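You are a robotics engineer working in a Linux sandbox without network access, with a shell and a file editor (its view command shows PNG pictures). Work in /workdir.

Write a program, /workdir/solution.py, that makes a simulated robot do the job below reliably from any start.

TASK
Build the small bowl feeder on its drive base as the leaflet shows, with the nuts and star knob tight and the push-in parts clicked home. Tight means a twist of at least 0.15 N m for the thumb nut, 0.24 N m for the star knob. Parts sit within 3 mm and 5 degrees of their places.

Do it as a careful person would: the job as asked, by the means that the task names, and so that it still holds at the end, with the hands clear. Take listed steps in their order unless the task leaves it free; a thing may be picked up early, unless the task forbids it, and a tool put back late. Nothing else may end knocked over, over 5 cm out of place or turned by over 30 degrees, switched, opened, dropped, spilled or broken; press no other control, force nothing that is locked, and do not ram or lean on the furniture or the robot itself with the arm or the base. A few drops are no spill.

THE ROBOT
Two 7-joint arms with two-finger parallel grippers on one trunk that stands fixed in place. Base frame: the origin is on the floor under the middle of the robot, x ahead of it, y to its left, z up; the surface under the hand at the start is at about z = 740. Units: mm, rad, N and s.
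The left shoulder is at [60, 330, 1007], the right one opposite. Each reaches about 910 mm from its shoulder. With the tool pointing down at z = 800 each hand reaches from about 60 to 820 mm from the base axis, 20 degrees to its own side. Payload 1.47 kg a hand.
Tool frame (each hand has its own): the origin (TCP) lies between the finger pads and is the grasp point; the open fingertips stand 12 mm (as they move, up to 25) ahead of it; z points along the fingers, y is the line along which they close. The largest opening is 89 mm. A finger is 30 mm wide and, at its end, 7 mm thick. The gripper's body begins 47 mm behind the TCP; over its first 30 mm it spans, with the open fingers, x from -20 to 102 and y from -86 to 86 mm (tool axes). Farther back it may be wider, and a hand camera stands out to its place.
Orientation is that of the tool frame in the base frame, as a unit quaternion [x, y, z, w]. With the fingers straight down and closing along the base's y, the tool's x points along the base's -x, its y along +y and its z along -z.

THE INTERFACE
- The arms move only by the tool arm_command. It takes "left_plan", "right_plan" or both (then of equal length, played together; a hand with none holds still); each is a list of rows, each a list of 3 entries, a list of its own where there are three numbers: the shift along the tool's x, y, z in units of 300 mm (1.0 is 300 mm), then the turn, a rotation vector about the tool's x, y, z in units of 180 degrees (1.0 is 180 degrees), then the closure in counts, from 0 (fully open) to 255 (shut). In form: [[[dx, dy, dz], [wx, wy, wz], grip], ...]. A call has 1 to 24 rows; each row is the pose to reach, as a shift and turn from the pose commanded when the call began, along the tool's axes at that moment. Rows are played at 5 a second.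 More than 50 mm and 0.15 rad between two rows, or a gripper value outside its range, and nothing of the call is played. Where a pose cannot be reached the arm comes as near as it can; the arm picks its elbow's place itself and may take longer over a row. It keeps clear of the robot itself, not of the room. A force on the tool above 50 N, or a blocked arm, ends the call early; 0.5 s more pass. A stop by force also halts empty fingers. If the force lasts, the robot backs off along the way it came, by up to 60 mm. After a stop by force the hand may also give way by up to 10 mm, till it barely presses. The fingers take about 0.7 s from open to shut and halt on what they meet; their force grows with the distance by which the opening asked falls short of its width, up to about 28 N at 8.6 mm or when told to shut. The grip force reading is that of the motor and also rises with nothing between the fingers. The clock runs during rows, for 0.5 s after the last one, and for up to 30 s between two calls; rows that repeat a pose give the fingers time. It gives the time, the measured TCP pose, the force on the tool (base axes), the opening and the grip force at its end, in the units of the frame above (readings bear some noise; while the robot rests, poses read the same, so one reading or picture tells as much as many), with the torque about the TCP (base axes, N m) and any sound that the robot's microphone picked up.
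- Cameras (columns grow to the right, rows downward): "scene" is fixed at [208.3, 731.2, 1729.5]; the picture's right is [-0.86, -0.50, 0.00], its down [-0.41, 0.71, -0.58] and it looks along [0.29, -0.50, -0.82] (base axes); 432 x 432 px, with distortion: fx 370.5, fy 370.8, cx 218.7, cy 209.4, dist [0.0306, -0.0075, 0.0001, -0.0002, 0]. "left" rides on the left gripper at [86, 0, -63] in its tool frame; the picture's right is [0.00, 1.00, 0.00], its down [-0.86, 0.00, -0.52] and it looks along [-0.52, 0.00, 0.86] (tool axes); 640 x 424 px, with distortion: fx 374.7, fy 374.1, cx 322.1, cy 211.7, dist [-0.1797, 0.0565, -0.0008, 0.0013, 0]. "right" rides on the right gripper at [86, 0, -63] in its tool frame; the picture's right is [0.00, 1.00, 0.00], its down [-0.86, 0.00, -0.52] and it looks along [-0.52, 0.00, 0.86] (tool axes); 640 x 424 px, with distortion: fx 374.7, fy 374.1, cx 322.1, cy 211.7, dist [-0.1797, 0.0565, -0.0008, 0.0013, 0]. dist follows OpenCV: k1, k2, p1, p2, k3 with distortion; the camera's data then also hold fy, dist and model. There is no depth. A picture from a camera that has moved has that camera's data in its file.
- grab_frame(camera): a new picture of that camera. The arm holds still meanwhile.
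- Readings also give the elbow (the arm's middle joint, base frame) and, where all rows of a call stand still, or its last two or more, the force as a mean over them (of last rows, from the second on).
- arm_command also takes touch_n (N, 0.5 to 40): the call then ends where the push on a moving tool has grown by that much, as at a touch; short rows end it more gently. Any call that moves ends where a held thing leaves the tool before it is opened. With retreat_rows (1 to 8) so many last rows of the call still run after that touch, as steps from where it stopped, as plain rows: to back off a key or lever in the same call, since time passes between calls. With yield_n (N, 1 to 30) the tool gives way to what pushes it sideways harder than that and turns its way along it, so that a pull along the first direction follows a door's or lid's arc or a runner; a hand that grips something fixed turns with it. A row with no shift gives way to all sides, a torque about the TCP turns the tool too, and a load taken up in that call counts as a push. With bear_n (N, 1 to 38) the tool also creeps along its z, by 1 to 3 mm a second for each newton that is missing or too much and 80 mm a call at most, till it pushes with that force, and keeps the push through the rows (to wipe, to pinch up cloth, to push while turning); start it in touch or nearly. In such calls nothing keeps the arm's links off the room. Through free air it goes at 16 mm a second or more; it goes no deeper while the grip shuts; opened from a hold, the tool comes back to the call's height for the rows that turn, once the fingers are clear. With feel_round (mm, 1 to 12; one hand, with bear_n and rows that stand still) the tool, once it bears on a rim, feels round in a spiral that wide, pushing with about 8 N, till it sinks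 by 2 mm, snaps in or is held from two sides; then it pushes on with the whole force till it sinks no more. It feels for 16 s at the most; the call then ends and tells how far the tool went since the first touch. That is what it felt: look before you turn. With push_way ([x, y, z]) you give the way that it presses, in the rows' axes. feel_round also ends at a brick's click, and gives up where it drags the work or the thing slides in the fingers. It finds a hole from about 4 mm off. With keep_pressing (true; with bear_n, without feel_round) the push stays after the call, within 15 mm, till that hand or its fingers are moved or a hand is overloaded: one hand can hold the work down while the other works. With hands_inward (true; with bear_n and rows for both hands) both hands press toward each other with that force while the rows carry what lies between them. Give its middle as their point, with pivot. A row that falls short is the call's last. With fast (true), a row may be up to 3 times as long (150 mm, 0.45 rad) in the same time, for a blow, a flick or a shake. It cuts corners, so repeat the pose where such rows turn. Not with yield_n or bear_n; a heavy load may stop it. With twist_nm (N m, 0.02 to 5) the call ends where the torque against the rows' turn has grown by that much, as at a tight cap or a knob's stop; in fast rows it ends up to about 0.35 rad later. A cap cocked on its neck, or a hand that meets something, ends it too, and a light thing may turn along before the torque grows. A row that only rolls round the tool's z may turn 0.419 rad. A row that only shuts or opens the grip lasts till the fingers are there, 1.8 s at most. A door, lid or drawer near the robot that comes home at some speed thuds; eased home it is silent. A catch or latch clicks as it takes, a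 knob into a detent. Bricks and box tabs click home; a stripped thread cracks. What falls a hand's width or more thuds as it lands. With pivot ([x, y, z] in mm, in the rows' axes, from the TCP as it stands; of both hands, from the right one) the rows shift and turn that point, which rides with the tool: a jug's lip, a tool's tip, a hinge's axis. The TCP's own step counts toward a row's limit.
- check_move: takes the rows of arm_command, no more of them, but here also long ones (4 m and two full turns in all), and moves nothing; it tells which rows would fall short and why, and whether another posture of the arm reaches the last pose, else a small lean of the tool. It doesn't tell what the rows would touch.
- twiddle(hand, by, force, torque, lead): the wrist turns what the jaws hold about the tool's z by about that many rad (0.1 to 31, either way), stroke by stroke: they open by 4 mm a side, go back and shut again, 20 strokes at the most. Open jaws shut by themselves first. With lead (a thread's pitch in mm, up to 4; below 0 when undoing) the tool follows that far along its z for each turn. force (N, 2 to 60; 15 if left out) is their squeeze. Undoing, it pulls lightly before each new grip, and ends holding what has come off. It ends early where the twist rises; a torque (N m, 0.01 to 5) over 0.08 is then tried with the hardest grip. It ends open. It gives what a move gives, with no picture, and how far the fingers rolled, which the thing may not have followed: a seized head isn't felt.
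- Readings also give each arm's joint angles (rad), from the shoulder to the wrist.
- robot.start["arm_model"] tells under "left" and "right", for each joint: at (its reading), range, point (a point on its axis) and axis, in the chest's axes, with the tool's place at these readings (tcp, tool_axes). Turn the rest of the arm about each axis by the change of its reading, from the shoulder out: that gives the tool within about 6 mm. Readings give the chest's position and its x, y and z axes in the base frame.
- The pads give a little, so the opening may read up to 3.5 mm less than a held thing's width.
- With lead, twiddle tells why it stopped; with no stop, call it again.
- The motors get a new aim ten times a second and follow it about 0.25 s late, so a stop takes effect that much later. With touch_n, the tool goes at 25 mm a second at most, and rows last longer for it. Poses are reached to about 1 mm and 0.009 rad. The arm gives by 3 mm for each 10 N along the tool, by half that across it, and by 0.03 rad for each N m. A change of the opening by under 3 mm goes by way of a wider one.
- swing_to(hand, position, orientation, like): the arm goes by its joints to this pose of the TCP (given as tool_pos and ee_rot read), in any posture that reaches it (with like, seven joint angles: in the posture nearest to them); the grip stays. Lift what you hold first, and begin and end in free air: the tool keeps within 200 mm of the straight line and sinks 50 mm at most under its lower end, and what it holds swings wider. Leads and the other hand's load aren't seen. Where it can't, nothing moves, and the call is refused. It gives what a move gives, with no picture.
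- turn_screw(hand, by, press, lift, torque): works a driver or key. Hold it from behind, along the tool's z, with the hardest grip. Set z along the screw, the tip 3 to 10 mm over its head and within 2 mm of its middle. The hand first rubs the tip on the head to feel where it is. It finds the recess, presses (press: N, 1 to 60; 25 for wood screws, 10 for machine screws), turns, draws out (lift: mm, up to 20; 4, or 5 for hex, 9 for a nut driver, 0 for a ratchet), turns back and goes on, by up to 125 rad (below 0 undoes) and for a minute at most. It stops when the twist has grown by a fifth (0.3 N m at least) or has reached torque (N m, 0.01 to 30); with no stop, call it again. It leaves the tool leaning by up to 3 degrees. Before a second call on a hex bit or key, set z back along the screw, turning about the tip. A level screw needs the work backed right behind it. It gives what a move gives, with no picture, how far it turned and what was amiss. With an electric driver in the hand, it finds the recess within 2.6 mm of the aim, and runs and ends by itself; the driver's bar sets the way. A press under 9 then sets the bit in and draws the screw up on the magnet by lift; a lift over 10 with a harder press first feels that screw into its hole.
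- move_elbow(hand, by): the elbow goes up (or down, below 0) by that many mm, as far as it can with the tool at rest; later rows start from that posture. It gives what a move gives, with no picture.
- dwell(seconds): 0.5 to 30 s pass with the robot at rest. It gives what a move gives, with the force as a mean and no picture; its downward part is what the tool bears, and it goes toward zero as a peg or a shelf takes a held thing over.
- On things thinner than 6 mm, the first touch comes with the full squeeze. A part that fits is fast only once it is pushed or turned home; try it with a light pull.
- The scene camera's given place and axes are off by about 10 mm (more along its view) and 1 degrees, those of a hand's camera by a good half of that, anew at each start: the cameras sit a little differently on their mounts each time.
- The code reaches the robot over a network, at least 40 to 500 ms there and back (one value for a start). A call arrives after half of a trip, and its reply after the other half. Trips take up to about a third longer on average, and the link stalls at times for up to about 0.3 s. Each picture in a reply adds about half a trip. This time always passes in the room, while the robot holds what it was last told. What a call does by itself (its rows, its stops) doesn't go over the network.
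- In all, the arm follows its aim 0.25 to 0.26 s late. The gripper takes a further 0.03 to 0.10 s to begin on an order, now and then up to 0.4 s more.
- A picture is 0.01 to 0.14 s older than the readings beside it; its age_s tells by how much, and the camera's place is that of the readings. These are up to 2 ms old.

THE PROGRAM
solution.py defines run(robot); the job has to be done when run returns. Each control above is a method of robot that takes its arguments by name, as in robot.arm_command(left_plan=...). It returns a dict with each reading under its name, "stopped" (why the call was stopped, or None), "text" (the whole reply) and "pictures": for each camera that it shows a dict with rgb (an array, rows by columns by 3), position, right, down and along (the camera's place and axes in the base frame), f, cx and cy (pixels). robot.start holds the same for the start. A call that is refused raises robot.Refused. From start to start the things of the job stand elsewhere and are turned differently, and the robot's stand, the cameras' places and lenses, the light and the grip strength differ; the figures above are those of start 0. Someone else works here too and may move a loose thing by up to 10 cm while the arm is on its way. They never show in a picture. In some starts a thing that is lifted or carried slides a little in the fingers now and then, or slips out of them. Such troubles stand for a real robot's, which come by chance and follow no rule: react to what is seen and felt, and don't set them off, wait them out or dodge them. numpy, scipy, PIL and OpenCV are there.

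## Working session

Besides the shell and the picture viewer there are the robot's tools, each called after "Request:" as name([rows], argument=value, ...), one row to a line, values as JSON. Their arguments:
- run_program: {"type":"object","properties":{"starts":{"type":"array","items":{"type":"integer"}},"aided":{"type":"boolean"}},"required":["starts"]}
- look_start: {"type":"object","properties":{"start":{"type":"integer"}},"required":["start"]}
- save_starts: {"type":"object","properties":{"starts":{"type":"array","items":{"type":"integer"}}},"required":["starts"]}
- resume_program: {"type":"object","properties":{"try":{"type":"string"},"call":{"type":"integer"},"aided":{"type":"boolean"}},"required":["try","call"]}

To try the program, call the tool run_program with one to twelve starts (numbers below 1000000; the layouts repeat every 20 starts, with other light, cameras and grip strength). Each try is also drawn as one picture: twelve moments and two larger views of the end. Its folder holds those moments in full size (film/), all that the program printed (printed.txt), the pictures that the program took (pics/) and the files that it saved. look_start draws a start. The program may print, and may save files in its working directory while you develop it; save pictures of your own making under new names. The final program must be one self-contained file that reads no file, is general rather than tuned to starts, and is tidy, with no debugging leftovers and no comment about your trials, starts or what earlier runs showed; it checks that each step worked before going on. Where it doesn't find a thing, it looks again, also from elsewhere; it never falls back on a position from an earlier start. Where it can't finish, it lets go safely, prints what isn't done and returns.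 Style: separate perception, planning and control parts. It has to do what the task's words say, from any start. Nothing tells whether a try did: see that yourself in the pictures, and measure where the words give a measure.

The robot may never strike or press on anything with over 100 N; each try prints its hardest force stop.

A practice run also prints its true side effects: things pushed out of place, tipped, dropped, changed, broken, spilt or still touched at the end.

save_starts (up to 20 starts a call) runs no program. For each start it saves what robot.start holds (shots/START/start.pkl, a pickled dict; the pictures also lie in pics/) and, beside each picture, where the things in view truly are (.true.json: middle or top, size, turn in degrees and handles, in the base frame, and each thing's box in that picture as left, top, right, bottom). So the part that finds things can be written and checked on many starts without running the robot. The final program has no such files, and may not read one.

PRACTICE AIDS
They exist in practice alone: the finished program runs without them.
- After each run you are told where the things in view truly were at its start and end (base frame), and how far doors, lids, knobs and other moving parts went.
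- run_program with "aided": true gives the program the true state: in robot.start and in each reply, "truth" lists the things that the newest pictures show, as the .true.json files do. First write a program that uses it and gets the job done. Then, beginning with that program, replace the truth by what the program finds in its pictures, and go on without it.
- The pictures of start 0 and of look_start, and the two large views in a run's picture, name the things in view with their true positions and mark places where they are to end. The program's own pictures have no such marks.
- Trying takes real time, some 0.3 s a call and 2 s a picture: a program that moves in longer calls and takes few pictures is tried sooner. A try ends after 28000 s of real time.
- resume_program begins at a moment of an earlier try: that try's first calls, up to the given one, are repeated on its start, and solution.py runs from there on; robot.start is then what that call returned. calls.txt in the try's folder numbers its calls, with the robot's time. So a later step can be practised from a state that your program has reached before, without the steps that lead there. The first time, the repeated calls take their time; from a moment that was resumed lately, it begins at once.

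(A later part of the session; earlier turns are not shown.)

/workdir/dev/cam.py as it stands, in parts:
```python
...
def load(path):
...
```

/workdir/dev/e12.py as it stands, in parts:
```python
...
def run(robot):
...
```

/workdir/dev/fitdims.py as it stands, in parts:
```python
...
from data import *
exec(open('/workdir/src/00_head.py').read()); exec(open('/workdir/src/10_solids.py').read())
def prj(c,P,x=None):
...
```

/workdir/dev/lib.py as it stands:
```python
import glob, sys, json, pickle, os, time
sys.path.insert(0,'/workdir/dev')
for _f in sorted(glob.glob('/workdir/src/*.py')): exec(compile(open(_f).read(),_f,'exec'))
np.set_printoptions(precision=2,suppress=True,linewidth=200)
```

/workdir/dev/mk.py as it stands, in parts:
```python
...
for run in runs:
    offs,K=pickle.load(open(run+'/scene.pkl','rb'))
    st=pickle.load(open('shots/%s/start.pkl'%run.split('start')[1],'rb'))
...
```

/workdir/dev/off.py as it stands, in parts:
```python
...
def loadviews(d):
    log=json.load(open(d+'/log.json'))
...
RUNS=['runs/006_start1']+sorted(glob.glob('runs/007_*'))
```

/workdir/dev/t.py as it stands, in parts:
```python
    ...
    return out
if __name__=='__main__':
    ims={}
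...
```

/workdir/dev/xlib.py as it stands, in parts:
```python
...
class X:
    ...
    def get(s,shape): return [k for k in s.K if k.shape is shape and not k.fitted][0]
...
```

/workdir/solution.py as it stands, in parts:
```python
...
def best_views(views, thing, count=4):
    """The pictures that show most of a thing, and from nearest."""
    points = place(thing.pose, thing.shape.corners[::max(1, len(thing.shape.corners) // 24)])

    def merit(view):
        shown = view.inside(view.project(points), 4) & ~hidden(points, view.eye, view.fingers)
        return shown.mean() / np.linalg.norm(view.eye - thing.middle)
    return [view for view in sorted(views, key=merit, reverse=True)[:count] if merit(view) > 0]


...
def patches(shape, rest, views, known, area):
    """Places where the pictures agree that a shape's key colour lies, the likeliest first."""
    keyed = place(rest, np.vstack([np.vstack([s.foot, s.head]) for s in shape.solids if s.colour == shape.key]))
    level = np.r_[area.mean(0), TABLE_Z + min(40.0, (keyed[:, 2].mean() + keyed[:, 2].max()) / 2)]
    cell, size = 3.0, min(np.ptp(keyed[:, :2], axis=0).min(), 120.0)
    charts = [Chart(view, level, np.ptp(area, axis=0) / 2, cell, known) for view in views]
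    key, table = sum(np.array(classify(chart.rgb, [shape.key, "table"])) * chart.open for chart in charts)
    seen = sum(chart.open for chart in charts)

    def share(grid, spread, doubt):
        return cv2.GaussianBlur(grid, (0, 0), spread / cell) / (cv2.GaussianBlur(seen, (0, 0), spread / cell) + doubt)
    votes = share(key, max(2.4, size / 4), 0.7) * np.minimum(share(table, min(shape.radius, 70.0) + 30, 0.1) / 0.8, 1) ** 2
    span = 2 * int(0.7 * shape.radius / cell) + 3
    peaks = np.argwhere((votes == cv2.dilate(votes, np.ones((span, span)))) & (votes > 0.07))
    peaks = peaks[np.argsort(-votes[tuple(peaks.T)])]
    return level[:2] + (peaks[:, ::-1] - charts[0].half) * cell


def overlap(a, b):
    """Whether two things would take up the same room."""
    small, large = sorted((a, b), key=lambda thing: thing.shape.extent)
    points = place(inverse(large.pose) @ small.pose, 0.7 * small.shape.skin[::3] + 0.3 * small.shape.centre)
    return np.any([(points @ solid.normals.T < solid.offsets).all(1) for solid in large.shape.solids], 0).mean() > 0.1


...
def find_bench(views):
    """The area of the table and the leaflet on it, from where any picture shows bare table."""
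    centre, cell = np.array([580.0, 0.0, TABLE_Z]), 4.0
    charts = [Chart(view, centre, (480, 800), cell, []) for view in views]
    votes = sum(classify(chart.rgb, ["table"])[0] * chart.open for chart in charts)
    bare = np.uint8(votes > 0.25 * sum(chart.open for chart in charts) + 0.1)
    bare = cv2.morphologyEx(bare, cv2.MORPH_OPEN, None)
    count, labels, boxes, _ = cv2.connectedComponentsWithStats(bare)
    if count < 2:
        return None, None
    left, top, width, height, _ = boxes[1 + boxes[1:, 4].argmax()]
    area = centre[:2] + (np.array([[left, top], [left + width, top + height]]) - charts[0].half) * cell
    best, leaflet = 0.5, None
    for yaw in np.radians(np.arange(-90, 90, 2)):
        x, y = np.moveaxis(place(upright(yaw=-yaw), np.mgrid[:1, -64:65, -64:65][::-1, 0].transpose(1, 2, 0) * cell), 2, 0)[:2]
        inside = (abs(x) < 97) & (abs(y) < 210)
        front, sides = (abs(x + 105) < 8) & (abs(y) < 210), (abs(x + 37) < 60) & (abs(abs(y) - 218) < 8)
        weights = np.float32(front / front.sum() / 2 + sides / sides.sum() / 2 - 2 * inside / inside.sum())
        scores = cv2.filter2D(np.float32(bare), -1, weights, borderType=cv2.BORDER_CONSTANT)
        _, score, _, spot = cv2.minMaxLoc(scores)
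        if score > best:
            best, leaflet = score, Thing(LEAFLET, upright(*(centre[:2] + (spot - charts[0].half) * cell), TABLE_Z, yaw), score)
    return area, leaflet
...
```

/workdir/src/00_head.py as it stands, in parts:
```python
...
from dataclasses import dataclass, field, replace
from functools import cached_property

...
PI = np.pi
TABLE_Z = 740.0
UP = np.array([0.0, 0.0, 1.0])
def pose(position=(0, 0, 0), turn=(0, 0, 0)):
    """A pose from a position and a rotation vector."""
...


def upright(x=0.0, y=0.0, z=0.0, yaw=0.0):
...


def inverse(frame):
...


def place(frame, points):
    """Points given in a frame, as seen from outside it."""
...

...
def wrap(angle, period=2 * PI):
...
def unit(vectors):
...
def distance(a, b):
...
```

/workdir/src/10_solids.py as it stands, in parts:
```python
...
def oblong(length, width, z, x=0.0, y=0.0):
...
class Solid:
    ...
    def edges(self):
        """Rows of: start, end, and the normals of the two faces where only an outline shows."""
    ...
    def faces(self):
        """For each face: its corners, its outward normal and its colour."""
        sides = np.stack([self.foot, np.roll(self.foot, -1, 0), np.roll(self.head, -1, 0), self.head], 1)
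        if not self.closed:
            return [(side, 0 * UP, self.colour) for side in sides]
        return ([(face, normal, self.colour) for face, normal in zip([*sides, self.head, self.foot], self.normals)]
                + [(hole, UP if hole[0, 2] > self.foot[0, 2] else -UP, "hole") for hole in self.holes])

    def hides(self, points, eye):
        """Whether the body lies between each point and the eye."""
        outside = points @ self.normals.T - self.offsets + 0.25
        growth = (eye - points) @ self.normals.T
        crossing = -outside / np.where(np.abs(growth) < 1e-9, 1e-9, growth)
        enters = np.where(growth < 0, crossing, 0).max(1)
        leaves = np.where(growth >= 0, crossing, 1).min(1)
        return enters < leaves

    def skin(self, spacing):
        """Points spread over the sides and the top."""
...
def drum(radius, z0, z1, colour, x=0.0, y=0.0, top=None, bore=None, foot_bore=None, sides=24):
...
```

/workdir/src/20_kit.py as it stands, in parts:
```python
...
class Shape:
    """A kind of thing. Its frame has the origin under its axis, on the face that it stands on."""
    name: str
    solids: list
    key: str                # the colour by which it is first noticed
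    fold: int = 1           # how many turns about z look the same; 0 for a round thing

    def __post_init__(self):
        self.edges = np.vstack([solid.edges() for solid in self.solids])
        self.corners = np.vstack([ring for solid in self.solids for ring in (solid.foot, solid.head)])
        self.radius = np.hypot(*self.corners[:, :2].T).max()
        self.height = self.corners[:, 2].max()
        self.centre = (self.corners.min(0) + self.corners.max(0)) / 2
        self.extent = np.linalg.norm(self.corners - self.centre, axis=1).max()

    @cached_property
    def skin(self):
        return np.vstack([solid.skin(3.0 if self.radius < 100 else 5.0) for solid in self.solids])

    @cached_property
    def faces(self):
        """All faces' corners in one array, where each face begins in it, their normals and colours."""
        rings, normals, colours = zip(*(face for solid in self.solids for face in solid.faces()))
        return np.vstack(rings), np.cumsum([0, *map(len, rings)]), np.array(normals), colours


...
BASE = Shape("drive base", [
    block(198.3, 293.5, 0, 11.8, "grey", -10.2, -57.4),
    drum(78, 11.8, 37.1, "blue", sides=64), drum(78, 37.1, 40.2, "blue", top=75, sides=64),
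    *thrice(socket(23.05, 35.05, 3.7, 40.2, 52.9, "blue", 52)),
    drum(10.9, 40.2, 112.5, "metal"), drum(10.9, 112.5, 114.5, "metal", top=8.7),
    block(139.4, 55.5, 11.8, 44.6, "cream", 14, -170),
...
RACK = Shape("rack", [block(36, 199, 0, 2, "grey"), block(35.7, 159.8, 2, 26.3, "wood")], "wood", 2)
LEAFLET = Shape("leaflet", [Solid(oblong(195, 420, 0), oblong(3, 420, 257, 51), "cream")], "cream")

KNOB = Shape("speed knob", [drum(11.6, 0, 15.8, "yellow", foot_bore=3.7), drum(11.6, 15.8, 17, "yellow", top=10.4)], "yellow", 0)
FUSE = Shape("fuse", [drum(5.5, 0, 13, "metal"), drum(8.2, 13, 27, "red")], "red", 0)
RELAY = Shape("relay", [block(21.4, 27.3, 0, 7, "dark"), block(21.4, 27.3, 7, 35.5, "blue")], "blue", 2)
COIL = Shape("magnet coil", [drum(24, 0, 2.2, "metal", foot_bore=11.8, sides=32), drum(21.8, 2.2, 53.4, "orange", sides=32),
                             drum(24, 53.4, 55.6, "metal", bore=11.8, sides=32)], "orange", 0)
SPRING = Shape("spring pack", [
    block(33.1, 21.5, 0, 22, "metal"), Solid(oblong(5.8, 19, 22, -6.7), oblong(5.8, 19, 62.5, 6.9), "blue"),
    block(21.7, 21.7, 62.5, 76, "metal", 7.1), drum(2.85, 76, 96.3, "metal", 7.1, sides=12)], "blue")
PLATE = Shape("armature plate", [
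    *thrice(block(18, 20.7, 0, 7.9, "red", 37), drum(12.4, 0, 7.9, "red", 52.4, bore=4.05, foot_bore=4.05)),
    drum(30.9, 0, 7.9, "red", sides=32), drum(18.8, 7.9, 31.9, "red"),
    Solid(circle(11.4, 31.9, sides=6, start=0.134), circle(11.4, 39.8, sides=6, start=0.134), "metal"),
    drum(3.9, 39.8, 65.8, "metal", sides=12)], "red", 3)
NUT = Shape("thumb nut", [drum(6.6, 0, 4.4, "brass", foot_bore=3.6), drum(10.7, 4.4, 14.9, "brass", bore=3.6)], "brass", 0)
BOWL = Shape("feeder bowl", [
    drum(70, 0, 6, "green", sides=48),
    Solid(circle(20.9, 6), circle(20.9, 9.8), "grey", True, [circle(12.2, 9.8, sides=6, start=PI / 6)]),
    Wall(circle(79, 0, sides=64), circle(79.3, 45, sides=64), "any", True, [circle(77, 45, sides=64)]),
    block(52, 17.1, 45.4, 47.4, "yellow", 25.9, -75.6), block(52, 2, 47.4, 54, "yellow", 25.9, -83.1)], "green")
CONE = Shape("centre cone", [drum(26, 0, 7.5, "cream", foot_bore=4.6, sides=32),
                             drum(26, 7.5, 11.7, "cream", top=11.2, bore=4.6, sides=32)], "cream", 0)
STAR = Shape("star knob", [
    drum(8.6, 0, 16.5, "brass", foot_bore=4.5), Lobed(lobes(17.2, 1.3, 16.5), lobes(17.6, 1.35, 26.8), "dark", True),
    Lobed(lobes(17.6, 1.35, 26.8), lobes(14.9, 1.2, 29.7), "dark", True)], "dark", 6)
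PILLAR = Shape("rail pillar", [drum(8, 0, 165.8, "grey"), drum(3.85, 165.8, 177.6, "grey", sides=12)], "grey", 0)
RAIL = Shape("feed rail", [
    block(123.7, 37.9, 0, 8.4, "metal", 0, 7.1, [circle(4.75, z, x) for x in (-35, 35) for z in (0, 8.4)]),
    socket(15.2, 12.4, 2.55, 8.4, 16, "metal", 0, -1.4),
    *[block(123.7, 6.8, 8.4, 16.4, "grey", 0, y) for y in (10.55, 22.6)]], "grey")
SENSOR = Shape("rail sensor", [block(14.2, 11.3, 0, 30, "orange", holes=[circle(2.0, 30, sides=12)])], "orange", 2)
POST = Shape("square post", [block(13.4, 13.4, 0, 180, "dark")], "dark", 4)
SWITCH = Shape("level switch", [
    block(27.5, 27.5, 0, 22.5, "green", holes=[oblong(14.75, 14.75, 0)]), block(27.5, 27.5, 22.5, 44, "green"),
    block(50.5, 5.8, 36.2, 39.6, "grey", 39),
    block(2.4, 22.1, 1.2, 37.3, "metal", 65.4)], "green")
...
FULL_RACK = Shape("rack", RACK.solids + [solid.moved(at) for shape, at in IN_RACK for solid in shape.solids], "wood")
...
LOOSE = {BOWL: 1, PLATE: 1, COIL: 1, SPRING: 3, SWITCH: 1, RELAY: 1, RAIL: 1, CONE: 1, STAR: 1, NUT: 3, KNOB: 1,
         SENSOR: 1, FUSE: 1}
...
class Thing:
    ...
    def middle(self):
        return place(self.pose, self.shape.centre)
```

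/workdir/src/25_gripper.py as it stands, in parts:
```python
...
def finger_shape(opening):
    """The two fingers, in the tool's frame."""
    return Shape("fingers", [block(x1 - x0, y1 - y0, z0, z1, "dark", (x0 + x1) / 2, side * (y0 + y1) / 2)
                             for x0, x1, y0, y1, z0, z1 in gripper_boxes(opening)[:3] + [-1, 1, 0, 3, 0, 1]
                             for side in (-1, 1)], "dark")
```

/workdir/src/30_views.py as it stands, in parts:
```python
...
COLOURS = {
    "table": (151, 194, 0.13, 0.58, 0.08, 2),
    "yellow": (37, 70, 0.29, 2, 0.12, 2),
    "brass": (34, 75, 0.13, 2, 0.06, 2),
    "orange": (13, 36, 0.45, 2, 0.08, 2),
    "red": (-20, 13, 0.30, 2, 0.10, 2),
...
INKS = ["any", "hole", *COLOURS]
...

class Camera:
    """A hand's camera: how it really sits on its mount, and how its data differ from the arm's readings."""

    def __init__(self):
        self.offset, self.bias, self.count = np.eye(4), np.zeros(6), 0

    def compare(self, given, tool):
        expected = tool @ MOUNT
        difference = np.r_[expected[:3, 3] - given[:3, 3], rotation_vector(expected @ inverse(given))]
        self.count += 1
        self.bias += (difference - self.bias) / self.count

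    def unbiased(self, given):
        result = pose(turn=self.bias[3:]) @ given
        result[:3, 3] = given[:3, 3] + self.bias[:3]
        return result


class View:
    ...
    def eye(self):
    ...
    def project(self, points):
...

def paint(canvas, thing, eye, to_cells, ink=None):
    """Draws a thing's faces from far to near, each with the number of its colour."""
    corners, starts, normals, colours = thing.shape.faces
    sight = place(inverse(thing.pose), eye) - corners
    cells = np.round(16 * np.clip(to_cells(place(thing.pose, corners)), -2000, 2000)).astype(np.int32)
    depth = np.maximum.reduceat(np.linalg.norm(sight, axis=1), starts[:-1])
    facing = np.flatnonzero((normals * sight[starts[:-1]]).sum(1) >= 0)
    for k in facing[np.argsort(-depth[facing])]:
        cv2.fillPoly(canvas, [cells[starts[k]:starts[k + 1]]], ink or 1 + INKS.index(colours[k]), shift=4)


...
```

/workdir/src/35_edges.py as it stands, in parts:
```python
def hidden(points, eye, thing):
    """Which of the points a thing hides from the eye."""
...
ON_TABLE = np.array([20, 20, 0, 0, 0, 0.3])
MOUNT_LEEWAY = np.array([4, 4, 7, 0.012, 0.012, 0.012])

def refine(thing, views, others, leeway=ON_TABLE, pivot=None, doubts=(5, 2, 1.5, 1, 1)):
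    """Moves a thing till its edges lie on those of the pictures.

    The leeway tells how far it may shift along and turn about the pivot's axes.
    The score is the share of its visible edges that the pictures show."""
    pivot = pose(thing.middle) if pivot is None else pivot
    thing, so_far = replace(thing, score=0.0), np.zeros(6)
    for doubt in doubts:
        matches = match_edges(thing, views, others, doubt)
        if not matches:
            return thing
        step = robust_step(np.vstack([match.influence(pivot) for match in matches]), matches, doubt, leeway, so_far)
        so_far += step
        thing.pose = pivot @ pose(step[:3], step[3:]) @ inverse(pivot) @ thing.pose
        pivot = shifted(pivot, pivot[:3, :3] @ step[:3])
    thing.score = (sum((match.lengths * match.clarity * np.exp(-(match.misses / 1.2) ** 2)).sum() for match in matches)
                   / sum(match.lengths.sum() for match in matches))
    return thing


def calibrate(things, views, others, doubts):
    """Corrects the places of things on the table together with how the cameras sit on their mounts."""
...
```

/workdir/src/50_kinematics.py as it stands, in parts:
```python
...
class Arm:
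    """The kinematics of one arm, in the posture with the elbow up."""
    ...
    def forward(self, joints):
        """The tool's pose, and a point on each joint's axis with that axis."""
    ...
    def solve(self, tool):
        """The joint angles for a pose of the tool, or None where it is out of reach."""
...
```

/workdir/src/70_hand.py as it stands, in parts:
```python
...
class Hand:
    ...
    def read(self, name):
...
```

```bash
cd /workdir && python - <<'E'
import sys; sys.path.insert(0,'dev')
from off import *
st=pickle.load(open('shots/0/start.pkl','rb'))
print(st['arm_model']['left']['range']); print(st['arm_model']['right']['range'])
log=json.load(open('runs/007_start0/log.json'))
for l in log:
    h=l['hand']; arm=Arm(st['arm_model'][h],pose(st['chest position']))
    T=pose(l[h+'_tool_pos'],Rotation.from_quat(l[h+'_ee_rot']).as_rotvec())
    print(h,T[:3,3],np.array(l[h+'_joint angles']),arm.solve(T),l[h+'_elbow'])
print([k for k in log[0] if not k.startswith(('left','right'))])
arm=Arm(st['arm_model']['left'],pose(st['chest position']))
T,p,a=arm.forward(np.array([0,0,0,1.8,0,1.34,0])); print(T,p,a,sep='\n')
E
cat dev/stats.py | head -30; grep -h -i -o "short[^.]*\." runs/*/calls.txt runs/*/printed.txt | sort | uniq -c | head; head -c 600 runs/014_start1/calls.txt
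```

```text
[[-3.05433, 3.05433], [-2.02458, 2.05949], [-3.05433, 3.05433], [-0.05236, 3.15905], [-3.05433, 3.05433], [-1.65806, 3.10669], [-3.05433, 3.05433]]
[[-3.05433, 3.05433], [-2.02458, 2.05949], [-3.05433, 3.05433], [-0.05236, 3.15905], [-3.05433, 3.05433], [-1.65806, 3.10669], [-3.05433, 3.05433]]
left [ 510.5  385.9 1079.9] [-0.12 -0.09 -0.01  1.81 -0.    1.41 -1.69] [-0.12 -0.09  0.    1.81 -0.    1.41 -1.69] [88.8, 332.5, 1300.2]
left [ 508.    65.2 1081.4] [ 0.25  0.15  0.32  1.53 -0.05  1.46 -1.  ] [ 0.53  0.15  0.    1.54 -0.    1.46 -1.04] [146.0, 291.2, 1288.4]
left [ 510.5  253.4 1079.9] [ 0.08 -0.08  0.08  1.8   0.01  1.41  1.73] [ 0.17 -0.08  0.    1.8   0.    1.41  1.73] [89.6, 322.3, 1304.5]
left [ 508.   576.7 1082.4] [-0.27  0.12 -0.25  1.58  0.02  1.45  1.05] [-0.5   0.11  0.    1.58 -0.    1.44  1.07] [136.6, 363.8, 1292.5]
right [ 510.8 -386.7 1081.4] [-0.12 -0.09 -0.01  1.81  0.    1.42 -1.69] [-0.13 -0.09  0.    1.81  0.    1.41 -1.69] [86.5, -336.0, 1303.9]
right [ 507.7  -66.4 1080.2] [ 0.25  0.16  0.32  1.53 -0.05  1.46 -1.01] [ 0.53  0.15  0.    1.53  0.    1.46 -1.05] [150.6, -290.8, 1289.1]
right [ 509.8 -254.1 1080. ] [ 0.07 -0.08  0.09  1.81  0.01  1.41  1.73] [ 0.16 -0.08  0.    1.81  0.01  1.41  1.73] [88.1, -323.9, 1302.4]
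right [ 510.1 -574.5 1080. ] [-0.27  0.12 -0.24  1.57  0.03  1.45  1.05] [-0.5   0.12  0.    1.57 -0.    1.45  1.08] [135.0, -364.3, 1290.0]
left [511.1 184.6 974.2] [-0.08  0.01  0.39  2.01  0.    1.12  1.96] [0.31 0.01 0.   2.01 0.   1.12 1.96] [113.7, 314.0, 1301.7]
left [534.7 103.9 973.4] [-0.02  0.01  0.47  2.09 -0.01  0.79  0.01] [ 0.44  0.01  0.    2.09 -0.    0.79  0.  ] [110.8, 308.8, 1299.2]
left [436.7  55.2 975.4] [ 0.08 -0.04  0.58  2.07 -0.07  1.08 -1.85] [ 0.67 -0.04  0.    2.07 -0.1   1.09 -1.83] [92.5, 300.0, 1302.6]
right [536.8  39.6 980.7] [ 0.46  0.47  0.27  1.4  -0.12  1.29  2.07] [0.66 0.46 0.   1.4  0.   1.29 2.  ] [210.5, -243.8, 1245.7]
right [531.4 125.4 973. ] [ 0.28  0.53  0.64  1.49 -0.38  0.98  0.22] [ 0.77  0.45  0.    1.51 -0.    0.94  0.  ] [224.8, -246.8, 1237.9]
right [422.4 137.7 972.9] [ 0.2   0.59  1.02  1.5  -0.62  1.33 -1.58] [ 0.95  0.38  0.    1.54 -0.11  1.19 -1.88] [235.8, -248.6, 1234.8]
['tag', 'hand', 'truth', 'stopped', 't', 'chest position', 'chest axes']
[[   1.     -0.      0.    540.23]
 [  -0.     -1.     -0.    329.88]
 [   0.      0.     -1.   1051.07]
 [   0.      0.      0.      1.  ]]
[[  60.1   330.   1007.1 ]
 [  60.1   330.   1007.1 ]
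 [  60.15  330.02 1300.1 ]
 [ 112.65  329.99 1300.11]
 [ 463.8   329.99 1297.75]
 [ 463.8   329.99 1297.75]
 [ 539.94  329.96 1200.86]]
[[ 0.    0.   -1.  ]
 [ 0.    1.    0.  ]
 [-0.    0.   -1.  ]
 [-0.    1.    0.  ]
 [-0.97  0.    0.23]
 [ 0.    1.   -0.  ]
 [-0.    0.    1.  ]]
from t import *
import collections
S=collections.defaultdict(list); W=[]
for d in RUNS:
    V,b,T=restore(d)
    for t in T:
        if t.shape in (PLATE,SWITCH):
            g=match_colours(t,V,[b],40,np.arange(36)*PI/18); g=refine(g,best_views(V,g.middle,5),[b]); 
            if d==RUNS[0]: print(t.shape.name,g.score,place(inverse(g.pose),t.middle),np.degrees(wrap(yaw_of(g.pose)-yaw_of(t.pose))))
            t.pose=g.pose
    p=[t for t in T if t.shape is POST][0]
    rack=Thing(RACK,upright(p.pose[0,3],p.pose[1,3]+60,740))
    for v in V:
        can=np.zeros(v.rgb.shape[:2],'u1'); idm=can.copy(); A=sorted([b,rack]+T,key=lambda t:(t.shape not in(BASE,RACK),-np.linalg.norm(t.middle-v.eye)))
        for k,t in enumerate(A):
            paint(can,t,v.eye,v.project); paint(idm,t,v.eye,v.project,k+1)
        paint(idm,v.fingers,v.eye,v.project,99)
        im=v.smooth()
        for k,t in enumerate(A):
            for ink in np.unique(can[idm==k+1]):
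                m=cv2.erode(((can==ink)&(idm==k+1)).astype('u1'),None)>0
                if m.sum()>8:
                    px=im[m]; S[t.shape.name,INKS[ink-1]].append(px[np.random.randint(len(px),size=60)])
        m=(cv2.dilate((idm>0)&(idm<99)&True and idm if False else ((idm>0)&(idm<99)).astype('u1'),None,iterations=10)>0)&(cv2.dilate(idm,None,iterations=3)==0)
        if m.any(): S['around','table'].append(im[m][np.random.randint(m.sum(),size=200)])
for k in sorted(S):
    px=np.vstack(S[k]); h,s,b=cv2.cvtColor(px[None]/255,cv2.COLOR_RGB2HSV)[0].T; h=np.where(h>300,h-360,h); q=[3,10,50,90,97]
    print('%-15s %-7s'%k,np.percentile(h,q).round().astype(int),np.percentile(s,q),np.percentile(b,q))
      1 short right [ 256.
      1 short right [ 585.
      1 short right [560.
      1 short right [607.
1 2.5 s swing_to
2 5.1 s swing_to
3 21.5 s swing_to
4 22.6 s arm_command
5 22.8 s grab_frame
6 24.6 s arm_command
7 25.7 s arm_command
8 26.8 s arm_command
9 28.0 s arm_command
10 29.3 s arm_command
11 30.6 s arm_command
12 32.4 s arm_command
13 33.8 s swing_to
14 35.0 s arm_command
15 35.3 s grab_frame
16 36.6 s arm_command
17 37.8 s arm_command
18 38.9 s arm_command
19 40.0 s arm_command
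20 42.1 s arm_command
21 44.1 s arm_command
22 46.0 s arm_command
23 47.9 s arm_command
24 48.2 s grab_frame
25 49.9 s arm_command
26 51.4 s arm_command
27 51.6 s grab_frame
28 61.9 s arm_command
29 63.6 s s
```

```bash
cd /workdir && cp -r src /workdir/dev/src_old && python - <<'E'
import re
p='src/30_views.py'; s=open(p).read()
a=s.index('INKS = '); b=s.index('class Camera:')
s=s[:a]+'''INKS = [*COLOURS, "hole", "any"]


def classify(rgb):
    """How well each pixel fits each of the colours, from 0 to 1."""
    def band(values, low, high, softness):
        return np.clip(np.minimum(values - low, high - values) / softness + 0.5, 0, 1)

    hue, saturation, brightness = cv2.split(cv2.cvtColor(rgb / 255, cv2.COLOR_RGB2HSV))
    hue, pale = np.where(hue > 300, hue - 360, hue), band(saturation, -1, 0.04, 0.04)
    fits = np.array([np.maximum(band(hue, h0, h1, 6), pale) * band(saturation, s0, s1, 0.06) * band(brightness, b0, b1, 0.08)
                     for h0, h1, s0, s1, b0, b1 in COLOURS.values()])
    fits[1:] *= 1 - fits[0]
    return fits


'''+s[b:]
a=s.index('def paint(')
s=s[:a]+'''class Sketch:
    """A picture's colours, freed of distortion, beside a drawing of what is known to be in it."""
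    FOCAL, MIDDLE = 340.0, np.array([360, 232])
    RAYS = np.dstack([*np.meshgrid((np.arange(720) - 360) / FOCAL, (np.arange(464) - 232) / FOCAL), np.ones((464, 720))])

    def __init__(self, view, table, known):
        self.eye, self.into = view.eye, inverse(view.frame)
        rays = self.RAYS @ self.into[:3, :3]
        pixels = view.project(self.eye + 100 * rays).astype(np.float32)
        self.fits = np.uint8(255 * classify(cv2.remap(view.rgb, pixels, None, cv2.INTER_LINEAR)))
        self.depth = (self.eye[2] - TABLE_Z) / np.maximum(-rays[..., 2], 1e-3)
        ground = self.eye[:2] + rays[..., :2] * self.depth[..., None]
        on_table = ((ground > table[0] + 6) & (ground < table[1] - 6)).all(-1)
        self.novelty = np.float32(on_table * (1 - self.fits[0] / 255))
        self.depth[~view.inside(pixels)] = 0
        self.depth[[0, -1]] = self.depth[:, [0, -1]] = 0
        for thing in [view.fingers, *known]:
            self.draw(thing)

    def pixels(self, local):
        return local[..., :2] / np.maximum(local[..., 2:], 5.0) * self.FOCAL + self.MIDDLE

    def draw(self, thing):
        """Enters a thing's depth, and how far the picture's colours differ from its own."""
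        corners, starts, normals, colours = thing.shape.faces
        frame = self.into @ thing.pose
        corners, normals = place(frame, corners), normals @ frame[:3, :3].T
        offsets, pixels = (normals * corners[starts[:-1]]).sum(1), self.pixels(corners).clip(-9999, 9999)
        lows = np.minimum.reduceat(pixels, starts[:-1]).clip(0, 2 * self.MIDDLE).astype(int)
        highs = (np.maximum.reduceat(pixels, starts[:-1]) + 2).clip(0, 2 * self.MIDDLE).astype(int)
        for k in np.flatnonzero((offsets < -1) & (highs > lows).all(1)):
            window, ink = np.s_[lows[k, 1]:highs[k, 1], lows[k, 0]:highs[k, 0]], INKS.index(colours[k])
            outline = np.int32(16 * (pixels[starts[k]:starts[k + 1]] - lows[k]))
            depth = offsets[k] / np.minimum(self.RAYS[window] @ normals[k], -1e-3)
            front = (cv2.fillPoly(np.zeros(depth.shape, np.uint8), [outline], 1, shift=4) > 0) & (depth < self.depth[window] + 0.1)
            self.depth[window][front] = depth[front]
            differs = 1 - self.fits[ink][window][front] / 255 if ink < len(COLOURS) else 0.4
            self.novelty[window][front] = differs * thing.shape.plain

    def cells(self, local):
        """The pixel of each point, given in the camera's frame, and whether nothing known hides it."""
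        column, row = np.moveaxis((self.pixels(local) + 0.5).clip(0, 2 * self.MIDDLE - 1).astype(np.int32), -1, 0)
        cells = row * self.depth.shape[1] + column
        return cells, (local[..., 2] > 20) & (local[..., 2] < self.depth.take(cells) + 3)

    def evidence(self, cells, inks, firmness):
        """Above 0 where a colour shows that nothing known explains, below 0 where it does not show."""
        fit = self.fits.take(inks * self.depth.size + cells) / np.float32(255)
        return fit * self.novelty.take(cells) - (1 - fit) * firmness
'''
open(p,'w').write(s)

p='src/10_solids.py'; s=open(p).read()
s=s.replace('''        if not self.closed:
            return [(side, 0 * UP, self.colour) for side in sides]
''','''        if not self.closed:
            return [(side, way * normal, self.colour) for side, normal in zip(sides, self.normals) for way in (1, -1)]
''')
s=s.replace('''    def hides(self, points, eye):
        (r0, z0), (r1, z1) = ((np.hypot(*ring[:, :2].T).min(), ring[0, 2]) for ring in (self.foot, self.head))
        return drum(r0, z0, z1, self.colour, top=r1).hides(points, eye)
''','''    @cached_property
    def core(self):
        (r0, z0), (r1, z1) = ((np.hypot(*ring[:, :2].T).min(), ring[0, 2]) for ring in (self.foot, self.head))
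        return drum(r0, z0, z1, self.colour, top=r1)

    def hides(self, points, eye):
        return self.core.hides(points, eye)
''')
open(p,'w').write(s)
p='src/20_kit.py'; s=open(p).read()
s=s.replace('''    fold: int = 1           # how many turns about z look the same; 0 for a round thing
''','''    fold: int = 1           # how many turns about z look the same; 0 for a round thing
    plain: bool = True      # whether its faces have only the colours given
''')
s=s.replace('''oblong(3, 420, 257, 51), "cream")], "cream")''','''oblong(3, 420, 257, 51), "cream")], "cream", plain=False)''')
s=s.replace('''        return place(self.pose, self.shape.centre)
''','''        return place(self.pose, self.shape.centre)

    def deviation(self, other):
        """How far another pose lies from this one: in mm, and in rad beyond what symmetry hides."""
        turn, fold = self.pose[:3, :3].T @ other[:3, :3], self.shape.fold
        twist = wrap(np.arctan2(turn[1, 0] - turn[0, 1], turn[0, 0] + turn[1, 1]), 2 * PI / fold) if fold else 0.0
        return distance(self.pose, other), np.hypot(np.arccos(turn[2, 2].clip(-1, 1)), twist)
''')
open(p,'w').write(s)
p='src/25_gripper.py'; s=open(p).read()
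s=s.replace('for side in (-1, 1)], "dark")','for side in (-1, 1)], "dark", plain=False)')
open(p,'w').write(s)
p='src/00_head.py'; s=open(p).read()
s=s.replace('from functools import cached_property','from functools import cache, cached_property')
open(p,'w').write(s)
p='src/35_edges.py'; s=open(p).read()
s=s.replace('''    The leeway tells how far it may shift along and turn about the pivot's axes.
    The score is the share of its visible edges that the pictures show."""
    pivot = pose(thing.middle) if pivot is None else pivot
''','''    The leeway tells how far it may shift along and turn about the pivot's axes, or else its own.
    The score is the share of its visible edges that the pictures show."""
    if pivot is None:
        pivot, leeway = thing.pose @ pose(thing.shape.centre), leeway * [1, 1, 1, 1, 1, thing.shape.fold > 0]
''')
s=s.replace('''MOUNT_LEEWAY =''','''FREE = np.array([5, 5, 5, 0.2, 0.2, 0.2])
MOUNT_LEEWAY =''')
open(p,'w').write(s)
E
cat > src/40_search.py <<'E'
def best_views(views, thing, count=4):
    """The pictures that show most of a thing, and from nearest."""
    points = place(thing.pose, thing.shape.corners[::max(1, len(thing.shape.corners) // 24)])

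    def merit(view):
        shown = view.inside(view.project(points), 4) & ~hidden(points, view.eye, view.fingers)
        return shown.mean() / np.linalg.norm(view.eye - thing.middle)
    return [view for view in sorted(views, key=merit, reverse=True)[:count] if merit(view) > 0]


def firmness(colour):
    """How surely a face shows its colour; bare metal mirrors what is round it."""
    return 0.3 if colour in ("metal", "grey") else 0.7


@cache
class Dots:
    """Dots spread over a shape's faces, with the sides from which each can be seen."""
    SIDES = Rotation.from_euler("yz", np.c_[np.arccos(np.linspace(-0.99, 0.99, 120)), 2.4 * np.arange(120)]).apply(UP)

    def __init__(self, shape):
        chance, whole = np.random.default_rng(0), Thing(shape, np.eye(4))
        corners, normals, colours = map(np.array, zip(*(
            ([ring.mean(0), ring[k - 1], ring[k]], normal, colour) for solid in shape.solids
            for ring, normal, colour in solid.faces() if colour in COLOURS for k in range(len(ring)))))
        areas = np.linalg.norm(np.cross(corners[:, 1] - corners[:, 0], corners[:, 2] - corners[:, 0]), axis=1)
        shares = areas / [np.sqrt(areas[colours == colour].sum()) for colour in colours]
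        picks = chance.choice(len(areas), 260 + int(1.5 * shape.extent), p=shares / shares.sum())
        points = np.einsum("nk,nkj->nj", chance.dirichlet([1, 1, 1], len(picks)), corners[picks])
        seen = np.array([~hidden(points, shape.centre + 2000 * side, whole) & (normals[picks] @ side > -0.2)
                         for side in self.SIDES])
        keep = seen.mean(0) > 0.03
        for hole in (hole for solid in shape.solids for hole in solid.holes if solid.closed):
            keep &= (abs(points[:, 2] - hole[0, 2]) > 0.01) | (np.linalg.norm(points - hole.mean(0), axis=1) > np.ptp(hole, axis=0)[:2].min() / 2)
        self.points, self.normals, self.seen = np.float32(points[keep]), np.float32(normals[picks[keep]]), seen[:, keep]
        self.inks = np.array([INKS.index(colour) for colour in colours[picks[keep]]])
        self.firmness = np.float32([firmness(colour) for colour in colours[picks[keep]]])
        self.keyed, self.centre = self.points[self.inks == INKS.index(shape.key)], shape.centre

    def agreement(self, poses, sketches):
        """For each pose, the evidence that its visible dots gather, and how much of them is seen."""
        gathered, shown = np.zeros((2, len(poses)))
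        for sketch in sketches:
            frames = np.float32(sketch.into @ poses)
            turns, shifts = frames[:, :3, :3], frames[:, :3, 3]
            away = np.einsum("ni,nij->nj", shifts, turns) + self.centre
            sight = np.float32(-unit(away))
            cells, visible = sketch.cells(self.points @ turns.transpose(0, 2, 1) + shifts[:, None])
            weights = (sight @ self.normals.T).clip(0) * (self.seen[(sight @ self.SIDES.T).argmax(1)] & visible)
            sharpness = min(1.0, 350 / np.linalg.norm(away, axis=1).mean()) ** 2 * 4 / len(self.points)
            gathered += sharpness * (weights * sketch.evidence(cells, self.inks, self.firmness)).sum(1)
            shown += sharpness * weights.sum(1)
        return gathered, shown


def fit_colours(shape, spot, sketches, standing):
    """The best few poses round a spot by their colours: upright on the table, or else any way round."""
    dots, chance = Dots(shape), np.random.default_rng(0)
    may_shift, may_turn = ([1, 1, 0], [0, 0, shape.fold > 0]) if standing else ([1, 1, 1], [1, 1, 1])

    def posed(turns, middles):
        poses = np.tile(np.eye(4), (len(middles), 1, 1))
        poses[:, :3, :3], poses[:, :3, 3] = turns.as_matrix(), middles - turns.apply(shape.centre)
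        return poses

    def merit(turns, middles):
        poses = posed(turns, middles)
        sunk = TABLE_Z - poses[:, 2, 3] - (poses[:, 2, :3] @ dots.points.T).min(1)
        return dots.agreement(poses, sketches)[0] - 0.05 * (sunk - 1).clip(0)

    count = 500 if standing else 3000
    turns = Rotation.from_rotvec(chance.uniform(-PI, PI, (count, 3)) * may_turn) if standing else Rotation.from_quat(chance.normal(size=(count, 4)))
    middles = spot + chance.normal(0, 3, (count, 3)) - turns.apply(chance.choice(dots.keyed, count) - shape.centre)
    middles[:, 2] = TABLE_Z + shape.centre[2] if standing else middles[:, 2]
    merits = merit(turns, middles)
    for boldness, kept in zip(np.geomspace(1, 0.12, 12), np.geomspace(count / 30, count / 120 + 4, 12).astype(int)):
        parents = np.repeat(np.argsort(-merits)[:kept], 16)
        steps = boldness * chance.normal(size=(2, len(parents), 3)) * (np.arange(len(parents)) % 16 > 0)[:, None]
        turns = Rotation.from_rotvec(0.25 * steps[0] * may_turn) * turns[parents]
        middles = middles[parents] + (2 + 0.08 * shape.extent) * steps[1] * may_shift
        merits = merit(turns, middles)
        best = merits.reshape(kept, 16).argmax(1) + 16 * np.arange(kept)
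        turns, middles, merits = turns[best], middles[best], merits[best]
    found = []
    for k in np.argsort(-merits):
        thing = Thing(shape, posed(turns, middles)[k])
        if merits[k] > 0.7 * merits.max() > 0 and all(thing.deviation(other.pose)[1] > 0.45 for other in found):
            found.append(thing)
    return found[:4]


def grid(area, cell):
    return np.dstack(np.meshgrid(*(np.arange(low, high, cell) for low, high in area.T), [0.0])[:3])


def patches(shape, sketches, area, levels):
    """Places where the pictures agree that a shape's key colour lies, the likeliest first."""
    cell, size = 3.0, min(np.ptp(Dots(shape).keyed, axis=0)[:2].min(), 120.0)
    points, votes = grid(area, cell), []
    for level in levels:
        gathered, shown = np.zeros((2, *points.shape[:2]), np.float32)
        for sketch in sketches:
            cells, visible = sketch.cells(place(sketch.into, points + level * UP))
            gathered += visible * sketch.evidence(cells, INKS.index(shape.key), 0.2)
            shown += visible
        gathered, shown = (cv2.GaussianBlur(sums, (0, 0), max(2.4, size / 4) / cell) for sums in (gathered, shown))
        votes.append(gathered / (shown + 1))
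    best, span = np.max(votes, 0), 2 * int(0.7 * shape.radius / cell) + 3
    peaks = (best == cv2.dilate(best, np.ones((span, span)))) & (best > 0.01)
    return (points[peaks] + np.array(levels)[np.argmax(votes, 0)[peaks], None] * UP)[np.argsort(-best[peaks])]


def overlap(a, b):
    """Whether two things would take up the same room."""
    small, large = sorted((a, b), key=lambda thing: thing.shape.extent)
    points = place(inverse(large.pose) @ small.pose, 0.7 * small.shape.skin[::3] + 0.3 * small.shape.centre)
    return np.any([(points @ solid.normals.T < solid.offsets).all(1) for solid in large.shape.solids], 0).mean() > 0.15


class Search:
    """Finds things in a set of pictures; the others that are known hide them and explain colours away."""
    SURE, ENOUGH = 0.55, 0.3

    def __init__(self, views, table, known):
        self.views, self.table, self.known = views, table, list(known)
        self.sketches = {view: Sketch(view, table, known) for view in views}

    def identify(self, shape, spot, standing):
        """The likeliest pose of a shape at a spot. Its score covers colours and edges."""
        views = best_views(self.views, Thing(shape, pose(spot - shape.centre)), 5)
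        sketches, best = [self.sketches[view] for view in views], Thing(shape, pose(spot), 0.0)
        for guess in fit_colours(shape, spot, sketches, standing):
            thing = refine(guess, views, self.known, ON_TABLE if standing else FREE, doubts=(2.5, 2, 1.5, 1, 1))
            gathered, shown = Dots(shape).agreement(thing.pose[None], sketches)
            thing.note = (round(thing.score,2), round(float(gathered[0] / (shown[0] + 0.25)),2))
            thing.score = 0.65 * thing.score + 0.35 * gathered[0] / (shown[0] + 0.25)
            best = max(best, thing, key=lambda candidate: candidate.score)
        return best

    def candidates(self, shape, count, area, standing):
        heights = Dots(shape).keyed[:, 2]
        levels = [min(40.0, (heights.mean() + heights.max()) / 2)] if standing else np.arange(6, 215, 8)
        found = []
        for spot in patches(shape, self.sketches.values(), area, TABLE_Z + np.array(levels))[:count + 4]:
            sure = [thing for thing in found if thing.score > self.SURE]
            if len(sure) <= count and all(np.linalg.norm(thing.middle - spot) > shape.extent for thing in sure):
                found.append(self.identify(shape, spot, standing))
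        return found

    def find(self, wanted, area, standing=True):
        """Up to the wanted number of each shape within an area. Where two claim a place, the better fit wins."""
        found, lacking = [], dict(wanted)
        candidates = [thing for shape, count in wanted.items() for thing in self.candidates(shape, count, area, standing)]
        for thing in sorted(candidates, key=lambda thing: -thing.score):
            ok = lacking[thing.shape] and thing.score > self.ENOUGH and not any(overlap(thing, other) for other in self.known + found)
            self.trace = getattr(self, 'trace', []) + [(thing, ok)]
            if ok:
                lacking[thing.shape] -= 1
                found.append(thing)
        for thing, sketch in itertools.product(found, self.sketches.values()):
            sketch.draw(thing)
        self.known += found
        return found


def find_bench(views):
    """The area of the table and the leaflet on it, from where any picture shows bare table."""
    cell, room = 4.0, np.array([[100.0, -800.0], [1060.0, 800.0]])
    points = grid(room, cell) + TABLE_Z * UP
    votes, shown = np.zeros((2, *points.shape[:2]))
    for sketch in (Sketch(view, room, []) for view in views):
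        cells, visible = sketch.cells(place(sketch.into, points))
        votes, shown = votes + visible * sketch.fits[0].take(cells) / 255, shown + visible
    bare = cv2.morphologyEx(np.uint8(votes > 0.25 * shown + 0.1), cv2.MORPH_OPEN, None)
    count, _, boxes, _ = cv2.connectedComponentsWithStats(bare)
    if count < 2:
        return None, None
    left, top, width, height, _ = boxes[1 + boxes[1:, 4].argmax()]
    table = room[0] + cell * np.array([[left, top], [left + width, top + height]])
    leaflet, around = Thing(LEAFLET, np.eye(4), 0.0), grid(cell * np.array([[-64, -64], [65, 65]]), cell)
    for yaw in np.radians(np.arange(-90, 90, 2)):
        x, y, _ = np.moveaxis(place(upright(yaw=-yaw), around), 2, 0)
        inside = (abs(x) < 97) & (abs(y) < 210)
        front, sides = (abs(x + 105) < 8) & (abs(y) < 210), (abs(x + 37) < 60) & (abs(abs(y) - 218) < 8)
        weights = np.float32(front / front.sum() / 2 + sides / sides.sum() / 2 - 2 * inside / inside.sum())
        _, score, _, (column, row) = cv2.minMaxLoc(cv2.filter2D(np.float32(bare), -1, weights, borderType=cv2.BORDER_CONSTANT))
        if score > leaflet.score:
            leaflet = Thing(LEAFLET, upright(*points[row, column], yaw), score)
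    return table, leaflet if leaflet.score > 0.5 else None
E
cat > dev/all2.py <<'E'
from off import *
from multiprocessing import Pool
SH={s.name:s for s in [BASE,LEAFLET,RACK,FULL_RACK,PILLAR,POST,*LOOSE]}
def f(d):
    V,cams,truth=loadviews(d); t0=time.time(); S=[v for v in V if v.tag=='survey']; out=[d]
    old=[Thing(SH[n],p) for n,p in pickle.load(open(d+'/scene.pkl','rb'))[1]]
    table,L=find_bench(S); s=Search(S,table,[L]); s.ENOUGH=.1; b=s.find({BASE:1},table)
    out.append(' '.join('%s %.2f %s'%(t.pose[:2,3],t.score,getattr(t,'note','')) for t,ok in s.trace)+' t=%.0f'%(time.time()-t0))
    if not b: print(out); return
    b=b[0]; calibrate([b],S,[],(16,10,6,2)); calibrate([b],V,[],(16,10,6,4,2,1.5,1))
    table,L=find_bench(V); s=Search(V,table,[b,L]); t1=time.time()
    for group in ([FULL_RACK,BOWL,PLATE,COIL],[SPRING,SWITCH,RAIL,CONE],[RELAY,STAR,NUT,KNOB,SENSOR,FUSE]):
        s.find({g:LOOSE.get(g,1) for g in group},table)
    out.append('t=%.0f'%(time.time()-t1))
    def err(t):
        c=[o.deviation(t.pose) for o in old if o.shape is t.shape]; return min(c) if c else (99,9)
    out.append('OK  '+' '.join('%s %.2f%s'%(t.shape.name.split()[-1],t.score,'' if err(t)[0]<1.5 and err(t)[1]<.06 else '!!(%.1f %.2f)'%err(t)) for t,ok in s.trace if ok)+' n=%d'%len(s.known))
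    out.append('rej '+' '.join('%s %.2f%s%s'%(t.shape.name.split()[-1],t.score,t.note,'!!' if err(t)[0]<3 else '') for t,ok in s.trace if not ok and t.score>.22))
    print('\n   '.join(map(str,out)))
if __name__=='__main__':
    cv2.setNumThreads(1)
    with Pool(2) as p: p.map(f,[RUNS[int(a)] for a in sys.argv[1:]] or RUNS,1)
E
export OMP_NUM_THREADS=1 OPENBLAS_NUM_THREADS=1; time python -u dev/all2.py 0 1
```

```text
runs/006_start1
   [583.3    9.63] 0.41 (np.float64(0.31), 0.61) [1011. -332.] 0.00  t=9
   t=44
   OK  plate 0.68 bowl 0.67 coil 0.64 rack 0.51 rail 0.77 cone 0.75 pack 0.60 pack 0.58 pack 0.57 switch 0.52 nut 0.81 knob 0.81 nut 0.78 nut 0.78 sensor 0.71 fuse 0.67 relay 0.62 knob 0.59 n=20
   rej cone 0.28(np.float64(0.28), 0.27) nut 0.55(np.float64(0.36), 0.92) knob 0.53(np.float64(0.5), 0.58) knob 0.51(np.float64(0.59), 0.35) knob 0.49(np.float64(0.51), 0.44) knob 0.30(np.float64(0.27), 0.34)
runs/007_start0
   [531.61 154.85] 0.43 (np.float64(0.31), 0.63) [1032.5   697.13] 0.09 (np.float64(0.13), 0.01) [ 959. -106.] 0.00  t=10
   t=47
   OK  coil 0.72 bowl 0.70 plate 0.67 rack 0.58 cone 0.78 rail 0.73 pack 0.60 pack 0.60 pack 0.59 switch 0.59 nut 0.83 knob 0.81 nut 0.77 nut 0.71 fuse 0.71 sensor 0.70 relay 0.66 knob 0.58 n=20
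   rej cone 0.37(np.float64(0.33), 0.45) pack 0.24(np.float64(0.22), 0.28) switch 0.23(np.float64(0.25), 0.19) nut 0.55(np.float64(0.36), 0.9) knob 0.54(np.float64(0.54), 0.54) knob 0.50(np.float64(0.64), 0.23) knob 0.48(np.float64(0.54), 0.37) knob 0.22(np.float64(0.25), 0.17)
real	1m18.296s
user	2m14.457s
sys	0m3.148s
```

```bash
cd /workdir && export OMP_NUM_THREADS=1 OPENBLAS_NUM_THREADS=1; sed -i 's/thing.note = (round(thing.score,2)/thing.note = (round(float(thing.score),2)/' src/40_search.py; time python -u dev/all2.py 2 3 4 5 6; python -m cProfile -s tottime - <<'E' 2>&1 | head -30
E
cat > /tmp/prof.py <<'E'
import sys; sys.path.insert(0,'/workdir/dev')
import cProfile,pstats,all2
all2.cv2.setNumThreads(1)
cProfile.run('all2.f(all2.RUNS[0])','/tmp/p.out'); pstats.Stats('/tmp/p.out').sort_stats('cumtime').print_stats(28)
E
python /tmp/prof.py | tail -36 | cut -c1-150
```

```text
runs/007_start2
   [484.31  54.89] 0.37 (0.25, 0.6) [959.26 451.1 ] 0.11 (0.16, 0.0) [978.67 -47.18] 0.05 (0.07, 0.01) [ 939. -452.] 0.00  t=11
   t=36
   OK  coil 0.67 plate 0.65 rack 0.60 bowl 0.57 rail 0.80 cone 0.75 switch 0.64 pack 0.56 pack 0.50 pack 0.47 knob 0.80 nut 0.80 nut 0.80 sensor 0.74 nut 0.73 fuse 0.71 relay 0.70 knob 0.55 n=20
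   rej rail 0.24(0.17, 0.36) rail 0.22(0.15, 0.35) nut 0.57(0.38, 0.91) knob 0.54(0.56, 0.48) knob 0.50(0.53, 0.43) knob 0.45(0.52, 0.31) fuse 0.22(0.34, 0.01)
runs/007_start12
   [478.14 -44.4 ] 0.41 (0.3, 0.61) [952.4  -65.22] 0.06 (0.08, 0.02) [ 908. -442.] 0.00  t=10
   t=37
   OK  coil 0.65 plate 0.65 bowl 0.64 rack 0.49 rail 0.79 cone 0.73 pack 0.56 pack 0.54 pack 0.53 switch 0.52 nut 0.80 knob 0.75 nut 0.68 nut 0.64 sensor 0.64 relay 0.60 fuse 0.58 knob 0.43 n=20
   rej cone 0.28(0.26, 0.31) nut 0.53(0.32, 0.91) sensor 0.51(0.52, 0.5)!! knob 0.50(0.54, 0.44) knob 0.46(0.57, 0.26) knob 0.46(0.54, 0.3)
runs/007_start5
   [484.94  99.78] 0.36 (0.29, 0.48) [983.07 645.52] 0.07 (0.1, 0.02) [ 356. -390.] 0.00  t=6
   t=29
   OK  plate 0.72 bowl 0.68 coil 0.61 rack 0.48 cone 0.75 pack 0.58 pack 0.55 pack 0.54 switch 0.51 rail 0.44!!(6.4 0.12) knob 0.78 nut 0.76 sensor 0.74 nut 0.70 fuse 0.66 nut 0.64 relay 0.62 knob 0.47!!(99.0 9.00) n=20
   rej rack 0.46(0.55, 0.29)!! cone 0.28(0.41, 0.05) nut 0.56(0.36, 0.93) knob 0.45(0.56, 0.23) knob 0.44(0.57, 0.21) knob 0.42(0.58, 0.11) knob 0.24(0.18, 0.36)
runs/007_start3
   [530.07 152.72] 0.35 (0.26, 0.5) [1038.18 -482.79] 0.04 (0.06, -0.0) t=6
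   t=31
   OK  plate 0.65 bowl 0.63 coil 0.61 rack 0.47 cone 0.75 rail 0.64 pack 0.53 pack 0.52 switch 0.50 pack 0.48 nut 0.82 nut 0.79 nut 0.77 knob 0.72 sensor 0.66 fuse 0.63 relay 0.60 knob 0.53 n=20
   rej nut 0.55(0.36, 0.91) knob 0.53(0.61, 0.37) knob 0.49(0.55, 0.37) knob 0.46(0.51, 0.36) relay 0.35(0.53, 0.01) knob 0.28(0.15, 0.53)
runs/007_start9
   [486.85 -45.15] 0.36 (0.27, 0.54) [ 977.64 -644.1 ] 0.03 (0.05, 0.01) [972.47 186.19] 0.02 (0.03, -0.0) t=8
   t=28
   OK  bowl 0.63 plate 0.60 coil 0.60 rack 0.53 cone 0.78 rail 0.70 switch 0.55 pack 0.54 pack 0.51 pack 0.46 knob 0.79 sensor 0.76 nut 0.75 nut 0.73 nut 0.70 relay 0.64 fuse 0.62 knob 0.54 n=20
   rej cone 0.33(0.36, 0.26) nut 0.57(0.4, 0.87) knob 0.53(0.56, 0.46) knob 0.52(0.54, 0.47) knob 0.47(0.58, 0.26) relay 0.42(0.65, 0.0) knob 0.28(0.29, 0.25) knob 0.26(0.23, 0.32) knob 0.24(0.18, 0.34)
Traceback (most recent call last):
FileNotFoundError: [Errno 2] No such file or directory: '-'
         3088230 function calls (3085949 primitive calls) in 50.263 seconds

   Ordered by: cumulative time
   List reduced from 454 to 28 due to restriction <28>

   ncalls  tottime  percall  cumtime  percall filename:lineno(function)
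        1    0.000    0.000   50.264   50.264 {built-in method builtins.exec}
        1    0.004    0.004   50.264   50.264 <string>:1(<module>)
        1    0.005    0.005   50.260   50.260 /workdir/dev/all2.py:4(f)
        4    0.001    0.000   30.414    7.603 /workdir/src/40_search.py:150(find)
       15    0.002    0.000   29.827    1.988 /workdir/src/40_search.py:140(candidates)
       40    0.003    0.000   24.099    0.602 /workdir/src/40_search.py:128(identify)
      211    0.122    0.001   17.655    0.084 /workdir/src/35_edges.py:74(match_edges)
       40    0.314    0.008   13.794    0.345 /workdir/src/40_search.py:56(fit_colours)
      520    0.081    0.000   13.402    0.026 /workdir/src/40_search.py:66(merit)
      560    3.479    0.006   13.282    0.024 /workdir/src/40_search.py:40(agreement)
    12463    0.485    0.000   10.504    0.001 /workdir/src/35_edges.py:1(hidden)
       40    0.013    0.000    9.589    0.240 /workdir/src/35_edges.py:105(refine)
     1100    0.518    0.000    9.539    0.009 /workdir/src/35_edges.py:13(edge_points)
     2916    1.610    0.001    8.859    0.003 /workdir/src/30_views.py:133(cells)
        2    0.010    0.005    8.765    4.383 /workdir/src/35_edges.py:126(calibrate)
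       44    1.845    0.042    8.686    0.197 /workdir/src/30_views.py:99(__init__)
    32898    5.050    0.000    7.320    0.000 /workdir/src/10_solids.py:43(hides)
        2    0.100    0.050    6.260    3.130 /workdir/src/40_search.py:166(find_bench)
     1114    0.483    0.000    6.125    0.005 /workdir/src/35_edges.py:30(contrast_across)
     1194    0.166    0.000    5.272    0.004 {built-in method builtins.sum}
     7798    1.188    0.000    5.101    0.001 /workdir/src/35_edges.py:33(<genexpr>)
        2    0.000    0.000    4.482    2.241 /workdir/src/40_search.py:124(__init__)
     3256    4.283    0.001    4.283    0.001 /workdir/src/30_views.py:113(pixels)
       24    0.001    0.000    4.205    0.175 /workdir/src/40_search.py:171(<genexpr>)
     6728    4.126    0.001    4.126    0.001 {remap}
   151391    4.021    0.000    4.021    0.000 {method 'reduce' of 'numpy.ufunc' objects}
     1048    0.264    0.000    4.006    0.004 /workdir/src/35_edges.py:47(seek_edges)
     7236    1.948    0.000    3.518    0.000 /workdir/src/30_views.py:82(project)


real	2m50.255s
user	4m36.600s
sys	0m3.339s
```

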